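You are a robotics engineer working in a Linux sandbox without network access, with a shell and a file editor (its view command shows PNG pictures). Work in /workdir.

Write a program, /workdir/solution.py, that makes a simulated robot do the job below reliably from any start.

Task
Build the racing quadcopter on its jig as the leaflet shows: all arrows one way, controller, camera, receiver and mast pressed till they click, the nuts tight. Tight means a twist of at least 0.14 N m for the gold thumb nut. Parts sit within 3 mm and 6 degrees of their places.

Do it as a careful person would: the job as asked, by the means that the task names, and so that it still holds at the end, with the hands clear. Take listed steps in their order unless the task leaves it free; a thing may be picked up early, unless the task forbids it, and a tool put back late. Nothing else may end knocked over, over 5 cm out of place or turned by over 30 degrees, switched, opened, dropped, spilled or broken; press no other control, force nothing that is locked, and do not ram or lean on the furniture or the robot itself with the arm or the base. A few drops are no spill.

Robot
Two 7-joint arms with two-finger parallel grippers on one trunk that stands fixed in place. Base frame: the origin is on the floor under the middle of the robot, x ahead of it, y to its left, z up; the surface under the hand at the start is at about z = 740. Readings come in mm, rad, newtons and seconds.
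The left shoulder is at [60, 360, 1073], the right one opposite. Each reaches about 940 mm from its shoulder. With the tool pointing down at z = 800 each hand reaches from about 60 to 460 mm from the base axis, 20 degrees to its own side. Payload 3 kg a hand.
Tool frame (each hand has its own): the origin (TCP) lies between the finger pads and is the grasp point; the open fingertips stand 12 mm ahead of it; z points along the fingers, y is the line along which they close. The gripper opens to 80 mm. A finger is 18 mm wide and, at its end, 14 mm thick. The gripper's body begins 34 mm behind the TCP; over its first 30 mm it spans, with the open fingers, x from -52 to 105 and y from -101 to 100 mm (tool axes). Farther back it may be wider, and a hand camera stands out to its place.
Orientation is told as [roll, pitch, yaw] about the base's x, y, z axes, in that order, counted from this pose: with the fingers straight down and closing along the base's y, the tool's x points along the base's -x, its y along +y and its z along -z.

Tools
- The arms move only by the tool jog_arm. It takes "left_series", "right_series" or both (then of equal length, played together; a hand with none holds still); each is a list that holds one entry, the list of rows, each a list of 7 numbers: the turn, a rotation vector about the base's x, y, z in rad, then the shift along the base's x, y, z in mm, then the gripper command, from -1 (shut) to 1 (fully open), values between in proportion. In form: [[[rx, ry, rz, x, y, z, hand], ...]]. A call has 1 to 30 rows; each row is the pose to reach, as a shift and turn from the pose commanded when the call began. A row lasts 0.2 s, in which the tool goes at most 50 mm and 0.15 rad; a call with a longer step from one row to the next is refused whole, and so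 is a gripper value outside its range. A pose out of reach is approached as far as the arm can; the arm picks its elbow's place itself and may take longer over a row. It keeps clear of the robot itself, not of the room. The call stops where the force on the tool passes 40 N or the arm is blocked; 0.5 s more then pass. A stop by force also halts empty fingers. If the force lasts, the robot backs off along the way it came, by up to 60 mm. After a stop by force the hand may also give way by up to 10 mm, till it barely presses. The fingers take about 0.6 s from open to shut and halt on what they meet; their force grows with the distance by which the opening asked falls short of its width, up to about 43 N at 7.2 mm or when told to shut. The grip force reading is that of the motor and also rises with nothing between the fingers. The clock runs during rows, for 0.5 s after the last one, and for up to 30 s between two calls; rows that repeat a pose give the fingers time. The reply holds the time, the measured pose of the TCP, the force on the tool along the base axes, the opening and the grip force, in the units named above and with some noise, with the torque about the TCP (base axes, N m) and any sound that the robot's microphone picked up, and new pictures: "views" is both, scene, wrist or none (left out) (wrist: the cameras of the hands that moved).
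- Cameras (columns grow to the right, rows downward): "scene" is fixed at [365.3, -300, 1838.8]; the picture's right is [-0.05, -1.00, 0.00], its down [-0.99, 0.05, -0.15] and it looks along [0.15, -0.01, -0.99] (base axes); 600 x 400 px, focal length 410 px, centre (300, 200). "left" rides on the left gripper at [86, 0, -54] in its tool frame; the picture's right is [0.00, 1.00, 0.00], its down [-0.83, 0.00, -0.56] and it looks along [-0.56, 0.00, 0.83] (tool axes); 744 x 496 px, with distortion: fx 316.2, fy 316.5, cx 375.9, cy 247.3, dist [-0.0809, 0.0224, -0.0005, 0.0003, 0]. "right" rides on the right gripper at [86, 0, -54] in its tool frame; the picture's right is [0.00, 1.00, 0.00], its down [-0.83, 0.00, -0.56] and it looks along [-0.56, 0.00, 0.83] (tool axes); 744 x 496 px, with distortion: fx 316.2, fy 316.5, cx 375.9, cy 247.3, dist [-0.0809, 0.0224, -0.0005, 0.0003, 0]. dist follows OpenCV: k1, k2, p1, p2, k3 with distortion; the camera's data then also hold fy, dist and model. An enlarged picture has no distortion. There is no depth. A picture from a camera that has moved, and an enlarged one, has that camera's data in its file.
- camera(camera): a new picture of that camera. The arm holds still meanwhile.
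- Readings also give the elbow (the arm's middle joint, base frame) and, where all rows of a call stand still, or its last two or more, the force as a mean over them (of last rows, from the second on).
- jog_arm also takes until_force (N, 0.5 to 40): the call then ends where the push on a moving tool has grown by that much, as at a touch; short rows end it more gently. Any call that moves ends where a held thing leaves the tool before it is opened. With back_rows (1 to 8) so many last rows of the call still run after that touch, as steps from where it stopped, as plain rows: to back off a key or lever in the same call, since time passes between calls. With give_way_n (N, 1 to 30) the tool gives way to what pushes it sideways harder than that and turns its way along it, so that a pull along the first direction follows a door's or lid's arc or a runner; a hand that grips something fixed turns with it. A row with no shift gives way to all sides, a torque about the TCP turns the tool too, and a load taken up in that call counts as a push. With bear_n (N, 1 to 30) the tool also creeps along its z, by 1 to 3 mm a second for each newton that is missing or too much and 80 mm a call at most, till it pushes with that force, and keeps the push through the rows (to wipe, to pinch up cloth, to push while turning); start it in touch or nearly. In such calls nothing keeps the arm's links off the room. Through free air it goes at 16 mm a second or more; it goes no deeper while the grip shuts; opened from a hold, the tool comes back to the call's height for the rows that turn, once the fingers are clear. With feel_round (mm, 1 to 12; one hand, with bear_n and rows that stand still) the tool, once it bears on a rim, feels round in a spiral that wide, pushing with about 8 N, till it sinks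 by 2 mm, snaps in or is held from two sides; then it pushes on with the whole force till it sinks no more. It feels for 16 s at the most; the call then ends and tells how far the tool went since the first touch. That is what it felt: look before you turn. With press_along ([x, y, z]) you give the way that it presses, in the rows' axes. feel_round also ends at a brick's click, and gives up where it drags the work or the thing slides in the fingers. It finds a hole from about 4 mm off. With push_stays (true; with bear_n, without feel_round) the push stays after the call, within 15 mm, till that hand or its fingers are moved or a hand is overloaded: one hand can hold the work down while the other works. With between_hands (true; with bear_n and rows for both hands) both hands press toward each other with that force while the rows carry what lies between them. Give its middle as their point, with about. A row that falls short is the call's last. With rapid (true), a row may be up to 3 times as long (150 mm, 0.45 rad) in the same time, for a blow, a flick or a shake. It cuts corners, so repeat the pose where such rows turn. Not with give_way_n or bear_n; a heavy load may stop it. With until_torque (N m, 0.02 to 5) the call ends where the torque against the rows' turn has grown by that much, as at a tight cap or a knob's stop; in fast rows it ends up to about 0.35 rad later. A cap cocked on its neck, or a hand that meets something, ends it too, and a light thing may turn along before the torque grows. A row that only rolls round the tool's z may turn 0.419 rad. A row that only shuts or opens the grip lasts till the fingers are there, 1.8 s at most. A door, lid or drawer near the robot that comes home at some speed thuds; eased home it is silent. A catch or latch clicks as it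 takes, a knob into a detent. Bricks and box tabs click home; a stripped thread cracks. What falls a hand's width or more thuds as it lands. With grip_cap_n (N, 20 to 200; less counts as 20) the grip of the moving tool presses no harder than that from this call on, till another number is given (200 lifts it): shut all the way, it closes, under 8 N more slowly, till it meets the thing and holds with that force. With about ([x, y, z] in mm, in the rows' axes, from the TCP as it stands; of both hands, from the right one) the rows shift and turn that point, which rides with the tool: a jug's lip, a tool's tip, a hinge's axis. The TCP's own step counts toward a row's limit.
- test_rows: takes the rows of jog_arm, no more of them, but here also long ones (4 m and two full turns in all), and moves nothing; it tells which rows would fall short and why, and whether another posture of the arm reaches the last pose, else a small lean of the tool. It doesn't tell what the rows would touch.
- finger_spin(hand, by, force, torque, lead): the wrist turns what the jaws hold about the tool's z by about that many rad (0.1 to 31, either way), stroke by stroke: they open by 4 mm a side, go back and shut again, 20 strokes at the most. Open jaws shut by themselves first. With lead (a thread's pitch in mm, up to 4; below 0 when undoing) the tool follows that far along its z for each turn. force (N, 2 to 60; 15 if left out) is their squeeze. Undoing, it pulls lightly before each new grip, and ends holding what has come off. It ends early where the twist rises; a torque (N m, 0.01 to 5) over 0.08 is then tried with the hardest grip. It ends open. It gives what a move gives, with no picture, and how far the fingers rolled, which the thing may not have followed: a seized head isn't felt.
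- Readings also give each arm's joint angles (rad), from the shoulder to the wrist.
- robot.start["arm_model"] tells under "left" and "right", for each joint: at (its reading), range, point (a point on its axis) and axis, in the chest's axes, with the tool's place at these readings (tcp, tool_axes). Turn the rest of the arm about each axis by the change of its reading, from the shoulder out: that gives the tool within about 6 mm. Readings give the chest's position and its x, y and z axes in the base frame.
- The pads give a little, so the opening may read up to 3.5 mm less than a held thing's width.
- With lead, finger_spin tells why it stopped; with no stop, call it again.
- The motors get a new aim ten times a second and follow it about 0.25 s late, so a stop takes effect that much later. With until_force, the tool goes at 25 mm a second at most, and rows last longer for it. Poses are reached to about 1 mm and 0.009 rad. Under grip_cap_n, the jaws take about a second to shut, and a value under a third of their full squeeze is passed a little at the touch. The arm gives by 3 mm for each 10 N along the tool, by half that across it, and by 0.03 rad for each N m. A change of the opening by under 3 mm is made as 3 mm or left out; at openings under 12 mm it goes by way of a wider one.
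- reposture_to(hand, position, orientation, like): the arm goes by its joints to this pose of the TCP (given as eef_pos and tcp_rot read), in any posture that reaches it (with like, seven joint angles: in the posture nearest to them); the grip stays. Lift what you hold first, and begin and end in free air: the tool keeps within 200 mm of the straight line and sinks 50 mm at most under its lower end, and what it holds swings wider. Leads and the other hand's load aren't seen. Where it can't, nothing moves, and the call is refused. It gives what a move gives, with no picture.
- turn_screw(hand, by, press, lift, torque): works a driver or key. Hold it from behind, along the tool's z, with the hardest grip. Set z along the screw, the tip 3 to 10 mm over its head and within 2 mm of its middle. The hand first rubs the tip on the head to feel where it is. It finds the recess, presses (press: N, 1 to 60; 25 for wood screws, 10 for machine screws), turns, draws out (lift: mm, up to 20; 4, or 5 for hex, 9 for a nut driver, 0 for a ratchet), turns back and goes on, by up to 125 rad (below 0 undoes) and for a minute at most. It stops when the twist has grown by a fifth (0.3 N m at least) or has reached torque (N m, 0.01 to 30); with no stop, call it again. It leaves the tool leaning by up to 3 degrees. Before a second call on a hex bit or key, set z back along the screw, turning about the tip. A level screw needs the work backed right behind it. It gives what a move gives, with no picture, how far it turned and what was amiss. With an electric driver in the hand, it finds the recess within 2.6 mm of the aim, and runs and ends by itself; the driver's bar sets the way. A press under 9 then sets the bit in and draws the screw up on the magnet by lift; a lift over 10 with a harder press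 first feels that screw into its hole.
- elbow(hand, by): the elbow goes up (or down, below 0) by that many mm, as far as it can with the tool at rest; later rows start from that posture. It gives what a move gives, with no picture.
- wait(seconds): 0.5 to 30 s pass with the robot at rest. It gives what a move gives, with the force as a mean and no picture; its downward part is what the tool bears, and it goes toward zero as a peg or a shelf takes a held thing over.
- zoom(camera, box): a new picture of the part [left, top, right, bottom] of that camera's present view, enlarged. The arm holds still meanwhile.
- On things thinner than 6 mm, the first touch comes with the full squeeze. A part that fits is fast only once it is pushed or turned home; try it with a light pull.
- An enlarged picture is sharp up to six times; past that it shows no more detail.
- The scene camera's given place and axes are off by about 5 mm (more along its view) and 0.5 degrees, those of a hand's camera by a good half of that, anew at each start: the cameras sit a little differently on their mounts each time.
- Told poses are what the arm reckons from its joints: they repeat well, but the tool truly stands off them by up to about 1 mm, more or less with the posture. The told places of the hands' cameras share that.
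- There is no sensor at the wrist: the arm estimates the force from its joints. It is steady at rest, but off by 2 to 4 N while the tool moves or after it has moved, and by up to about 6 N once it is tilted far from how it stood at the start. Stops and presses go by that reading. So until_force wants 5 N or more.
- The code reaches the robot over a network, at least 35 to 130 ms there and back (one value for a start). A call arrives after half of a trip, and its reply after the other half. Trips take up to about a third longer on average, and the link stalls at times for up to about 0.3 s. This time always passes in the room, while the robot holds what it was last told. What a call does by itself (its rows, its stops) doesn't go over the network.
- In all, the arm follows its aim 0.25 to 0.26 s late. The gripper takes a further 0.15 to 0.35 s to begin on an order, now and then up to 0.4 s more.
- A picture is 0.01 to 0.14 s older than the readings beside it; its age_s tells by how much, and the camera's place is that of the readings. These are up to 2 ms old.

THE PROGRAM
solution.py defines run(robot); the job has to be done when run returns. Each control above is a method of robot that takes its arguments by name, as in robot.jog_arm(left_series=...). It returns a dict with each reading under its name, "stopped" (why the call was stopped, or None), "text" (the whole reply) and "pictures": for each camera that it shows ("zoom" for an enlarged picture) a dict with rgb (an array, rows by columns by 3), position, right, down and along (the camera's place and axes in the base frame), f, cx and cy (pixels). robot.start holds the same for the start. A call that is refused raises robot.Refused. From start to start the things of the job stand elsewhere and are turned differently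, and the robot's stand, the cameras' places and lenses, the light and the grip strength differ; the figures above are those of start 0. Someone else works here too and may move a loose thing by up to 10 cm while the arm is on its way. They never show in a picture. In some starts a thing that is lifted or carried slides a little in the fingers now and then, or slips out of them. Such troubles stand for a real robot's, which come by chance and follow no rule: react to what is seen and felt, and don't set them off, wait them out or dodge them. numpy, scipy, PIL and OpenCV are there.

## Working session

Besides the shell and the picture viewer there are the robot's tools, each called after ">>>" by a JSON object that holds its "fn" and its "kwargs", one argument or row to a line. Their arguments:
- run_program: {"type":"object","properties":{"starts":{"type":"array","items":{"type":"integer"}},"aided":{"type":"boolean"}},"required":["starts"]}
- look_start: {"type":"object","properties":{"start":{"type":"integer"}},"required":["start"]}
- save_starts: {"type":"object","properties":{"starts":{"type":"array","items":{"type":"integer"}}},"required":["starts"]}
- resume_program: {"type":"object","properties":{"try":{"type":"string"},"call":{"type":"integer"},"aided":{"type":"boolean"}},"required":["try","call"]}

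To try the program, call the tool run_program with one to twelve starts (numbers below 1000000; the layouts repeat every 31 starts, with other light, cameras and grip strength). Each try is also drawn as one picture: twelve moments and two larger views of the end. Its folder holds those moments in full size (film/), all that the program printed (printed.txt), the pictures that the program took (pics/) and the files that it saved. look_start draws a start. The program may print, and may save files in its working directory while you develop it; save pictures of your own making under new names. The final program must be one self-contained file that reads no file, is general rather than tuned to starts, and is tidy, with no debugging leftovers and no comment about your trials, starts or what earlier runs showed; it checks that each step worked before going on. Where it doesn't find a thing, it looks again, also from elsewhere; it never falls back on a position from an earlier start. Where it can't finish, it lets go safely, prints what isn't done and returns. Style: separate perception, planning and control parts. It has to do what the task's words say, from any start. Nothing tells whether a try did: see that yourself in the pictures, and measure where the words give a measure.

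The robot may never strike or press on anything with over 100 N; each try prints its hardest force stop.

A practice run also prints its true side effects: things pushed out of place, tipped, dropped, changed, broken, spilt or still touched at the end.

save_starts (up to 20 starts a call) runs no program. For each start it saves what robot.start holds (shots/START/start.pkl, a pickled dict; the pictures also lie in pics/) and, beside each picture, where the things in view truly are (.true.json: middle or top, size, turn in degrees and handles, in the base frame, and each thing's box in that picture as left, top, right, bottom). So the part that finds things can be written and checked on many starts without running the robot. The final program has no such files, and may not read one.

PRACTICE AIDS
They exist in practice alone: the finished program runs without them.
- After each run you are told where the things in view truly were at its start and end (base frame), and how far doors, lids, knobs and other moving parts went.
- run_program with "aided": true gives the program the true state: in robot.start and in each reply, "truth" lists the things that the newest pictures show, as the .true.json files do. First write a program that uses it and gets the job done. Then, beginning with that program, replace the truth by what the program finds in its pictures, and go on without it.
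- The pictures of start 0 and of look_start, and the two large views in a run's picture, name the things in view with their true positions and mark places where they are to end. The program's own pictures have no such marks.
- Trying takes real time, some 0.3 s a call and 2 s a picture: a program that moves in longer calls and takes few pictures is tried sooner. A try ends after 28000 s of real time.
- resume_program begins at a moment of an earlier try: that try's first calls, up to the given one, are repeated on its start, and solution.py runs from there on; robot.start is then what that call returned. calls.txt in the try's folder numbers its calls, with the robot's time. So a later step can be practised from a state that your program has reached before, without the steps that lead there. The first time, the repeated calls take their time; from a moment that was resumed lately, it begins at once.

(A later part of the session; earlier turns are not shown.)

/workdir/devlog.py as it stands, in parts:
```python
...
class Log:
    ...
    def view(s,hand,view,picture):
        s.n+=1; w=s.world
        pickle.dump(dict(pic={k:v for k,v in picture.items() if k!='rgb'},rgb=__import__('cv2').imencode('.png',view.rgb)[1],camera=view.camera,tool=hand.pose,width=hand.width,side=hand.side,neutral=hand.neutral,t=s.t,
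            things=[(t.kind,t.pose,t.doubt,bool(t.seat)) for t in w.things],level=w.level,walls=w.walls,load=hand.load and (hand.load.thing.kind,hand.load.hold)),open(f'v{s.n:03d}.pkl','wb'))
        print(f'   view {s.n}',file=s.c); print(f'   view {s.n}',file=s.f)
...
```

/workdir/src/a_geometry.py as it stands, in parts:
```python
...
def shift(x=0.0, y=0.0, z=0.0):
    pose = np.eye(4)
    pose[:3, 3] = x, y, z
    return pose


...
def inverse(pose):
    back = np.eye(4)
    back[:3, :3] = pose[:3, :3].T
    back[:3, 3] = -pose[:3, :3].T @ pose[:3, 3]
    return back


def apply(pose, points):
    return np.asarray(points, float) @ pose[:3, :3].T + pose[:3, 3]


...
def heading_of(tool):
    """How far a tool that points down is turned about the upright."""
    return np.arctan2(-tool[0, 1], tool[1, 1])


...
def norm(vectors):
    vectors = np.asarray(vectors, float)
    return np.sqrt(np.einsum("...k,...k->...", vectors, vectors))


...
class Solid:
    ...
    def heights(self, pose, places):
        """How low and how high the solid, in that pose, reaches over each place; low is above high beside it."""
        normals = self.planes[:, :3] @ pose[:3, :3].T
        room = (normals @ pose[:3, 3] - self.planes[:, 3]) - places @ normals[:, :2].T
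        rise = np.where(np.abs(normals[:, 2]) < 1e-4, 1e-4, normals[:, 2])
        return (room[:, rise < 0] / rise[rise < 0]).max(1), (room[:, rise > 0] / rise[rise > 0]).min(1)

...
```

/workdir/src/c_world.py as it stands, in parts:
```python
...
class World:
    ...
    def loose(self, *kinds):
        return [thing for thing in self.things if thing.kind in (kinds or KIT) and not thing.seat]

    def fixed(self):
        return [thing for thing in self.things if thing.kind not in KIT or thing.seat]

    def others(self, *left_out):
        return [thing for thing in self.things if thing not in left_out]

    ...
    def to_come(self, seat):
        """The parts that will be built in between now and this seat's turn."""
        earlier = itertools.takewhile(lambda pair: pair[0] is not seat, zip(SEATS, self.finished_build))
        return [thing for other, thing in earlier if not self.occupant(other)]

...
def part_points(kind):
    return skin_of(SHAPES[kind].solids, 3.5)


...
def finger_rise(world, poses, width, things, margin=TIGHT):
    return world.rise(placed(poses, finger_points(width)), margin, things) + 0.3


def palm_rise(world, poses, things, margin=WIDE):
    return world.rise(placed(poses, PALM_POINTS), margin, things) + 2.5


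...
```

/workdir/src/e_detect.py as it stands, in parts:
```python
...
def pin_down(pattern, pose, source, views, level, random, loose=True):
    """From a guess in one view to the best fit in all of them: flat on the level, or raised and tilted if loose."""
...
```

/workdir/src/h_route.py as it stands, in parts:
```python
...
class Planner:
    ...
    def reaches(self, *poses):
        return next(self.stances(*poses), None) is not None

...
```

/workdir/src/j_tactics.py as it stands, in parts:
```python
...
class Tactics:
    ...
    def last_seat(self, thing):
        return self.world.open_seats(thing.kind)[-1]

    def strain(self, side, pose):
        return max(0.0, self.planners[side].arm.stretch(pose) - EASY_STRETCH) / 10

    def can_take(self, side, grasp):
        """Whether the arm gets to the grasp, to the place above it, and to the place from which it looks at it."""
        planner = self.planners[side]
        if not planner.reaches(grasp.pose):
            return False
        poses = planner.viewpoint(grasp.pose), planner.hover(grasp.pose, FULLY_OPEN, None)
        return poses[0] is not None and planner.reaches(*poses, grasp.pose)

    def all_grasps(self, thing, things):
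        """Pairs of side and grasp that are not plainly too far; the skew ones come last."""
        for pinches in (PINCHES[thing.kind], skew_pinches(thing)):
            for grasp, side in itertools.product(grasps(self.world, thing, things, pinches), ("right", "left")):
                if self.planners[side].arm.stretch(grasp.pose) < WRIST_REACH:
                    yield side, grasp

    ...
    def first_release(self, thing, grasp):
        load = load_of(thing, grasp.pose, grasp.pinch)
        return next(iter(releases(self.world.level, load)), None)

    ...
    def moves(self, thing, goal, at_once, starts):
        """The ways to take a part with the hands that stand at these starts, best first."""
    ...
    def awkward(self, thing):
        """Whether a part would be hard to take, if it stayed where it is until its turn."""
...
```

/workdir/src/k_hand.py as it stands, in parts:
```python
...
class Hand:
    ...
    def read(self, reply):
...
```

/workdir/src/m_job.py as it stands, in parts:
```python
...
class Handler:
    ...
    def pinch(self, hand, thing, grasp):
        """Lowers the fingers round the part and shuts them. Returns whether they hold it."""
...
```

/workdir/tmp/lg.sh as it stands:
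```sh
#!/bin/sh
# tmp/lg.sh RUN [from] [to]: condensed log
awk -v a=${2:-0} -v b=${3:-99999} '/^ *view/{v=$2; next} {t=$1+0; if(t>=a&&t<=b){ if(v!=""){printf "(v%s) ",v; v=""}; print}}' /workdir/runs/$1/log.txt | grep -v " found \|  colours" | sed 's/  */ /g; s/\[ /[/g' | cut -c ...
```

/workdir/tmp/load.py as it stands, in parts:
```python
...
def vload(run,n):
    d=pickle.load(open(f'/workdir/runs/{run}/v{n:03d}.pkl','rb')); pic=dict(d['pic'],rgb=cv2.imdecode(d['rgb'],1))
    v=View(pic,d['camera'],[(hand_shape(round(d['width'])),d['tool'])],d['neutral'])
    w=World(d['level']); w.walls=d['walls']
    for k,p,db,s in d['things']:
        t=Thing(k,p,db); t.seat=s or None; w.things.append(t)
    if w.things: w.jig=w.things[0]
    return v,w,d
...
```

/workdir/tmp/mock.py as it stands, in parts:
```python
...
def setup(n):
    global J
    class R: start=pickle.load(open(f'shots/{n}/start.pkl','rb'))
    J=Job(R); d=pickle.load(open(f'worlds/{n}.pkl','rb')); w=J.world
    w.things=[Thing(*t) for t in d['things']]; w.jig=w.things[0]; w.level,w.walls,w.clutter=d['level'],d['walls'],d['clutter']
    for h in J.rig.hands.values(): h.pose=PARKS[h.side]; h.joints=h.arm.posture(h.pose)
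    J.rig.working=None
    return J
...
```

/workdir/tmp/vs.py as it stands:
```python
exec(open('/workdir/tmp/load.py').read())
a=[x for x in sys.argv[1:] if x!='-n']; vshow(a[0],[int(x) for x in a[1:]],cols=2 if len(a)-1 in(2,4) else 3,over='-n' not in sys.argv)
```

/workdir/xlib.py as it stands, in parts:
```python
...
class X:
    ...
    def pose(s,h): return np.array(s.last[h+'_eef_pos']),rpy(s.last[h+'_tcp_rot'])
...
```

```bash
cd /workdir; python3 - <<'EOF'
import sys; sys.path.insert(0,'tmp'); from sub import sub
sub('g_',"np.array([72, 72, 64,","np.array([85, 85, 64,")
sub('b_','''Seat("power board", shift(z=29), 19.4),
            Seat("controller", shift(z=38), 10.4, "click")''','''Seat("power board", shift(z=30), 18.4),
            Seat("controller", shift(z=39.1), 9.3, "click")''')
sub('m_','{None: 1.7, "click": 3.0, "thread": 6.0}','{None: 2.0, "click": 3.5, "thread": 6.2}')
sub('e_','''    back = inverse(large_pose) @ small_pose
''','''    if kind == other_kind and norm((apply(pose, small.middle) - apply(other_pose, small.middle))[:2]) < 8:
        return True
    back = inverse(large_pose) @ small_pose
''')
sub('e_','''        found.append(pin_down(pattern, pose, view, views, level, random))
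''','''        found.append(pin_down(pattern, pose, view, views, level, random))
        middle, foot = apply(found[-1].pose, shape.middle), apply(found[-1].pose, shape.corners)[:, 2].min()
        sunk = max(thing.heights(middle[None], 0)[0] for thing in known if thing.kind not in KIT) - foot
        if 3 < sunk < 25 and shape.radius < 45:
            ray = view.eye - middle
            found[-1] = pin_down(pattern, shift(*ray * sunk / ray[2]) @ found[-1].pose, view, views, foot + sunk, random)
''')
sub('c_','''    def lies_on(self, other):''','''    def reaches_over(self, other):
        return other.heights(apply(self.pose, part_points(self.kind)), 0).astype(bool).mean() > 0.05

    def lies_on(self, other):''')
sub('m_',"thing.lies_on(self.world.jig) and thing.kind","thing.reaches_over(self.world.jig) and thing.kind")
EOF
cat > tmp/wl.py <<'EOF'
"""wl(run,view) -> mock Job with the world saved at that view"""
import sys; A=sys.argv[1:]; sys.argv=sys.argv[:1]; __name__='x'
exec(open('/workdir/tmp/mock.py').read())
def wl(run,n):
    J=setup(int(run.split('start')[1])%31); v,w0,d=vload(run,n); w=J.world
    w.things=w0.things; w.jig=w.things[0]; w.level,w.walls=w0.level,w0.walls; w.clutter=pickle.load(open(f'runs/{run}/world.pkl','rb'))['clutter']
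    for t in w.things:
        if t.seat: t.seat=min([s for s in SEATS if s.kind==t.kind],key=lambda s:norm((w.jig.pose@s.pose-t.pose)[:3,3]))
    return J,w,v,d
EOF
cat > tmp/d4.py <<'EOF'
exec(open('/workdir/tmp/wl.py').read())
J,w,v,d=wl('020_start64',122); T=J.tactics
t=min(w.loose('nut'),key=lambda t:norm(t.middle[:2]-[800,-294])); print(t.middle,t.doubt,[(x.low,x.doubt) for x in w.things if x.kind=='leaflet'])
for name,things in (('later',w.fixed()+w.to_come(T.last_seat(t))),('now',w.others(t))):
    G=list(T.all_grasps(t,things)); print(name,len(G),[(s,round(heading_of(g.pose)/DEG),round(np.arcsin(g.pose[2,0])/DEG),round(T.strain(s,g.pose),1),T.planners[s].reaches(g.pose),T.can_take(s,g),bool(T.first_release(t,g))) for s,g in G][:12])
print(T.awkward(t),[(m.side,m.direct) for m in itertools.islice(T.moves(t,T.last_seat(t),True,{s:PARKS[s] for s in PARKS}),3)])
EOF
python3 tmp/d4.py; grep "tidy\|blocked" runs/020_start64/log.txt | cut -c1-80; tmp/lg.sh 020_start64 893 900
```

```text
[ 800.45 -294.24  745.67] 0.4 [(array([829.35, 280.11, 739.59]), 2), (array([ 829.66, -429.53,  739.57]), 2)]
later 0 []
now 0 []
True []
  30.7 tidy nut [865.  35. 746.]
  30.7 blocked nut [865.  35. 746.] []
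  68.9 tidy nut [865.  35. 746.]
  68.9 blocked nut [865.  35. 746.] []
 126.1 tidy power board [ 916. -489.  744.]
 126.1 blocked power board [ 916. -489.  744.] []
 946.6 blocked nut [ 800. -294.  746.] []
(v116) 897.2 close nut 0.76 0.69 1.4
 897.2 inspect nut 0.69 [1.64 0.82 0.06 0. -0.01 0.79]
(v117) 899.5 close nut 0.75 0.71 1.6
 899.5 inspect nut 0.71 [1.71 0.67 0.02 -0. -0.01 -2.2 ]
```

```bash
cd /workdir; python3 - <<'EOF'
import sys; sys.path.insert(0,'tmp'); from sub import sub
sub('i_','"pose opening pinch firm cost")','"pose opening pinch firm roomy cost")')
sub('i_','''            price = price + 0.5 * (finger_rise(world, final, opening, things, WIDE) > 1)
            price = price + 0.5 * (palm_rise(world, final, things, ROOMY) > -3)
''','''            roomy = palm_rise(world, final, things, ROOMY) < 0
            price = price + 0.5 * (finger_rise(world, final, opening, things, WIDE) > 1) + 0.5 * ~roomy
''')
sub('i_',"for pose, index, extra in zip(final, chosen, price + rise / 8):","for pose, index, room, extra in zip(final, chosen, roomy, price + rise / 8 + 1.5 * misses):")
sub('i_',"firm, pinch.cost + abs(lean) * 1.5 + extra + 1.5 * misses))","firm, room, pinch.cost + abs(lean) * 1.5 + extra))")
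sub('j_','''    def can_take(self, side, grasp):''','''    def easy(self, side, grasp):
        return grasp.roomy and self.strain(side, grasp.pose) == 0

    def can_take(self, side, grasp):''')
sub('j_',"            if self.strain(side, grasp.pose) == 0:\n","            if self.easy(side, grasp):\n")
sub('j_',"not any(self.strain(side, grasp.pose) == 0 and self.can_take(side, grasp)","not any(self.easy(side, grasp) and self.can_take(side, grasp)")
EOF
W=120 tmp/lg.sh 020_start64 30 127 | grep -v "held\|close\|gripped"; echo; W=120 tmp/lg.sh 020_start62 80 135 | grep -v "held\|gripped"; grep "found bottom" runs/020_start62/log.txt; grep -A4 "dropped" runs/020_start6[24]/log.txt -h | grep -v view | cut -c1-100
```

```text
 30.7 missing Counter() [('jig', array([650., -219., 752.])), ('leaflet', array([912., 490., 873.])), ('leaflet', array(
 30.7 tidy nut [865. 35. 746.]
 30.7 blocked nut [865. 35. 746.] []
 52.1 inspect orange arm 0.87 [0.52 0.95 0.04 0.02 0.01 0.03]
 54.3 take orange arm right relay [46. 0. 2.] 0.34 [425.96 -169.26 752.93] 0 -72 344
 63.1 set down orange arm [405.75 -99.27 739.63] 0 -42
 68.9 tidy nut [865. 35. 746.]
 68.9 blocked nut [865. 35. 746.] []
 79.6 inspect orange arm 0.9 [-0.4 -1.46 -0.05 0. -0.01 -0.26]
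 81.2 take orange arm left direct [96 0 17] 2.73 [476.69 -164.64 765.48] 28 -12 673
 95.7 stroke nut [865. 35. 746.] [-85. 76. 0.] 21 705
 112.3 set down orange arm [471.61 -161.28 739.63] 31 166
 117.5 find again nut [780. 111. 746.]
(v20) 126.1 stock gone [] missing ['nut']
 126.1 tidy power board [916. -489. 744.]
 126.1 blocked power board [916. -489. 744.] []

(v14) 86.7 close nut 0.87 0.76 0.9
 86.7 inspect nut 0.87 [-3.68 0.4 1.96 -0.55 -0.7 -2.36]
 88.2 take nut right relay [0 0 7] 1.05 [841.13 -11.56 757.8 ] 40 179 694
 99.8 set down nut [480.22 -300.07 739.56] 40 149
(v17) 114.5 close bottom plate 0.26 0.26 0.7
 114.5 inspect bottom plate 0.26 [-1.79 0.17 0.03 -0.33 -0.19 172.94]
 114.5 not there bottom plate [435. 110. 766.]
 114.5 find again bottom plate [435. 110. 766.]
(v19) 123.2 stock gone [] missing ['bottom plate']
(v20) 131.3 close bottom plate 0.89 0.88 0.1
 131.3 inspect bottom plate 0.88 [1.36 1.12 1.96 0.63 3.33 -0.79]
 132.8 take bottom plate right direct [0. 0. 2.] 0.35 [424.43 112.24 751.86] 0 17 521
  33.5 found bottom plate [865.   9. 773.] 0.69 16
 123.2 found bottom plate [424. 112. 764.] 0.78 3
 392.7 dropped controller [ 563. -524.  808.]
 392.7 find again controller [ 563. -524.  740.]
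 401.3 stock gone [] missing ['controller']
--
 817.7 dropped nut [ 773. -683.  904.]
 817.7 find again nut [ 773. -683.  740.]
 823.8 stock gone [] missing ['nut']
--
 220.3 dropped orange arm [ 540. -154.  824.]
 220.3 find again orange arm [ 540. -154.  740.]
 227.3 stock gone [] missing ['orange arm']
--
 340.7 dropped white arm [ 558. -448.  878.]
 340.7 find again white arm [ 558. -448.  740.]
 347.5 stock gone [] missing ['white arm']
```

```bash
cd /workdir; W=130 tmp/lg.sh 020_start62 45 84 | grep -v "close"; python3 tmp/vs.py 020_start62 12 13 17; awk '/dropped nut/{exit} {a[NR%9]=$0} END{for(i=NR+1;i<NR+9;i++)print a[i%9]}' runs/020_start62/calls_log.txt | cut -c1-200
```

```text
 54.1 inspect bottom plate 0.9 [0.36 1.11 -0.01 -0.08 -0.3 -0.16]
 56.0 take bottom plate left relay [40 22 40] 4.68 [831.47 32.43 800.07] -26 3 687
 61.4 gripped 4.2 5
(v12) 63.5 held bottom plate 0.2 [-0.06 0.38 0.03 -0.52 0.2 -0.04] 0.29 [0.4 -0.21 5.96 0.31 7.24 0.12]
(v13) 70.5 held bottom plate 0.21 [-0.13 0.36 0.18 -0.4 -0.35 -0.13] 0.3 [-9.77 -0.14 -10.37 0.66 5.69 -0.41]
 70.5 set down bottom plate [433.09 108.61 739.56] -40 -86
 76.2 tidy nut [847. -12. 745.]
   jog right n=1 last=[ 0.  0.  0.  0.  0. 20. -1.] {}
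   -> 815.6 r [ 771.9 -682.8  783.6] F[-1.3 -1.1 -1.1] w18.9 q[-0.01  1.11]  ['stops so far: 1, the hardest at 40 N'] {'stops so far': '1, the hardest at 40 N'}
   view 103
 815.6   held nut 0.76 [-0.2   0.08 -0.24  0.01 -1.07  0.  ] 0.75 [ 0.33  0.1  -0.54  0.19 -1.02  0.1 ]
   jog right n=1 last=[ 771.9  -682.8   903.6    -0.42    0.98   -0.01    0.99    0.01    1.18    1.11] swing
   -> 817.0 r [ 772.5 -682.9  903.9] F[-0.8 -1.1 -1.4] w19.1 q[-0.03  1.11]  ['stops so far: 1, the hardest at 40 N'] {'stops so far': '1, the hardest at 40 N'}
   jog right n=1 last=[ 627.86 -280.14  833.46    0.14    0.45    0.      2.12    0.      0.59    0.14] swing
   -> 817.7 r [ 772.6 -682.8  904.3] F[-0.8 -0.8 -1. ] w0.0 q[-0.02  1.11] stopped (right hand): the held thing left the tool; the commanded pose is now the measured one ['heard: thud', 'stops so far:
```

View /workdir/tmp/o.png

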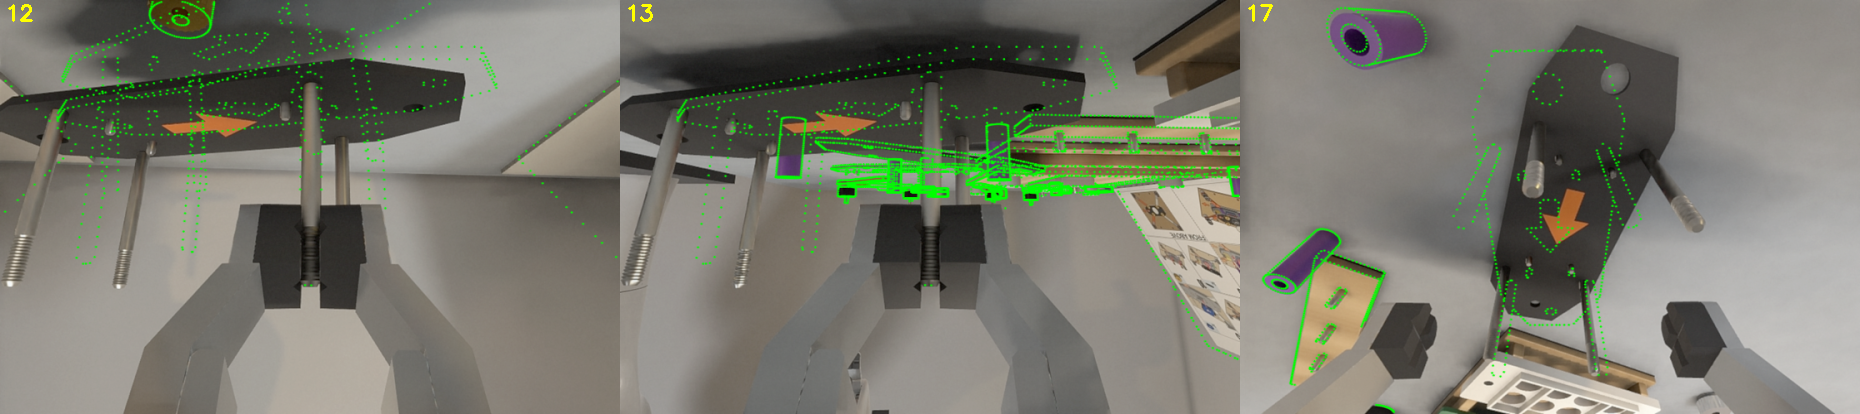

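```bash
cd /workdir && ls && wc -l src/*.py && cat solution.py && cat dev.py
```

```text
__pycache__
bak
dev.py
devlog.py
pics
runs
shots
solution.py
src
start0
tmp
worlds
xlib.py
   275 src/a_geometry.py
   192 src/b_models.py
   144 src/c_world.py
   239 src/d_vision.py
   387 src/e_detect.py
   182 src/f_sense.py
    81 src/g_arm.py
   136 src/h_route.py
   203 src/i_grasp.py
   171 src/j_tactics.py
   126 src/k_hand.py
   222 src/l_rig.py
   307 src/m_job.py
  2665 total
exec(open('/workdir/dev.py').read())
SPINS=0
import glob,pickle,time,sys
sys.path.insert(0,'/workdir')
for f_ in sorted(glob.glob('/workdir/src/[a-y]_*.py')): exec(compile(open(f_).read(),f_,'exec'))
np.set_printoptions(suppress=True,precision=2,linewidth=170)
import devlog; log=devlog.Log(); LIMIT=99; SPINS=6
cv2.setNumThreads(1)
```

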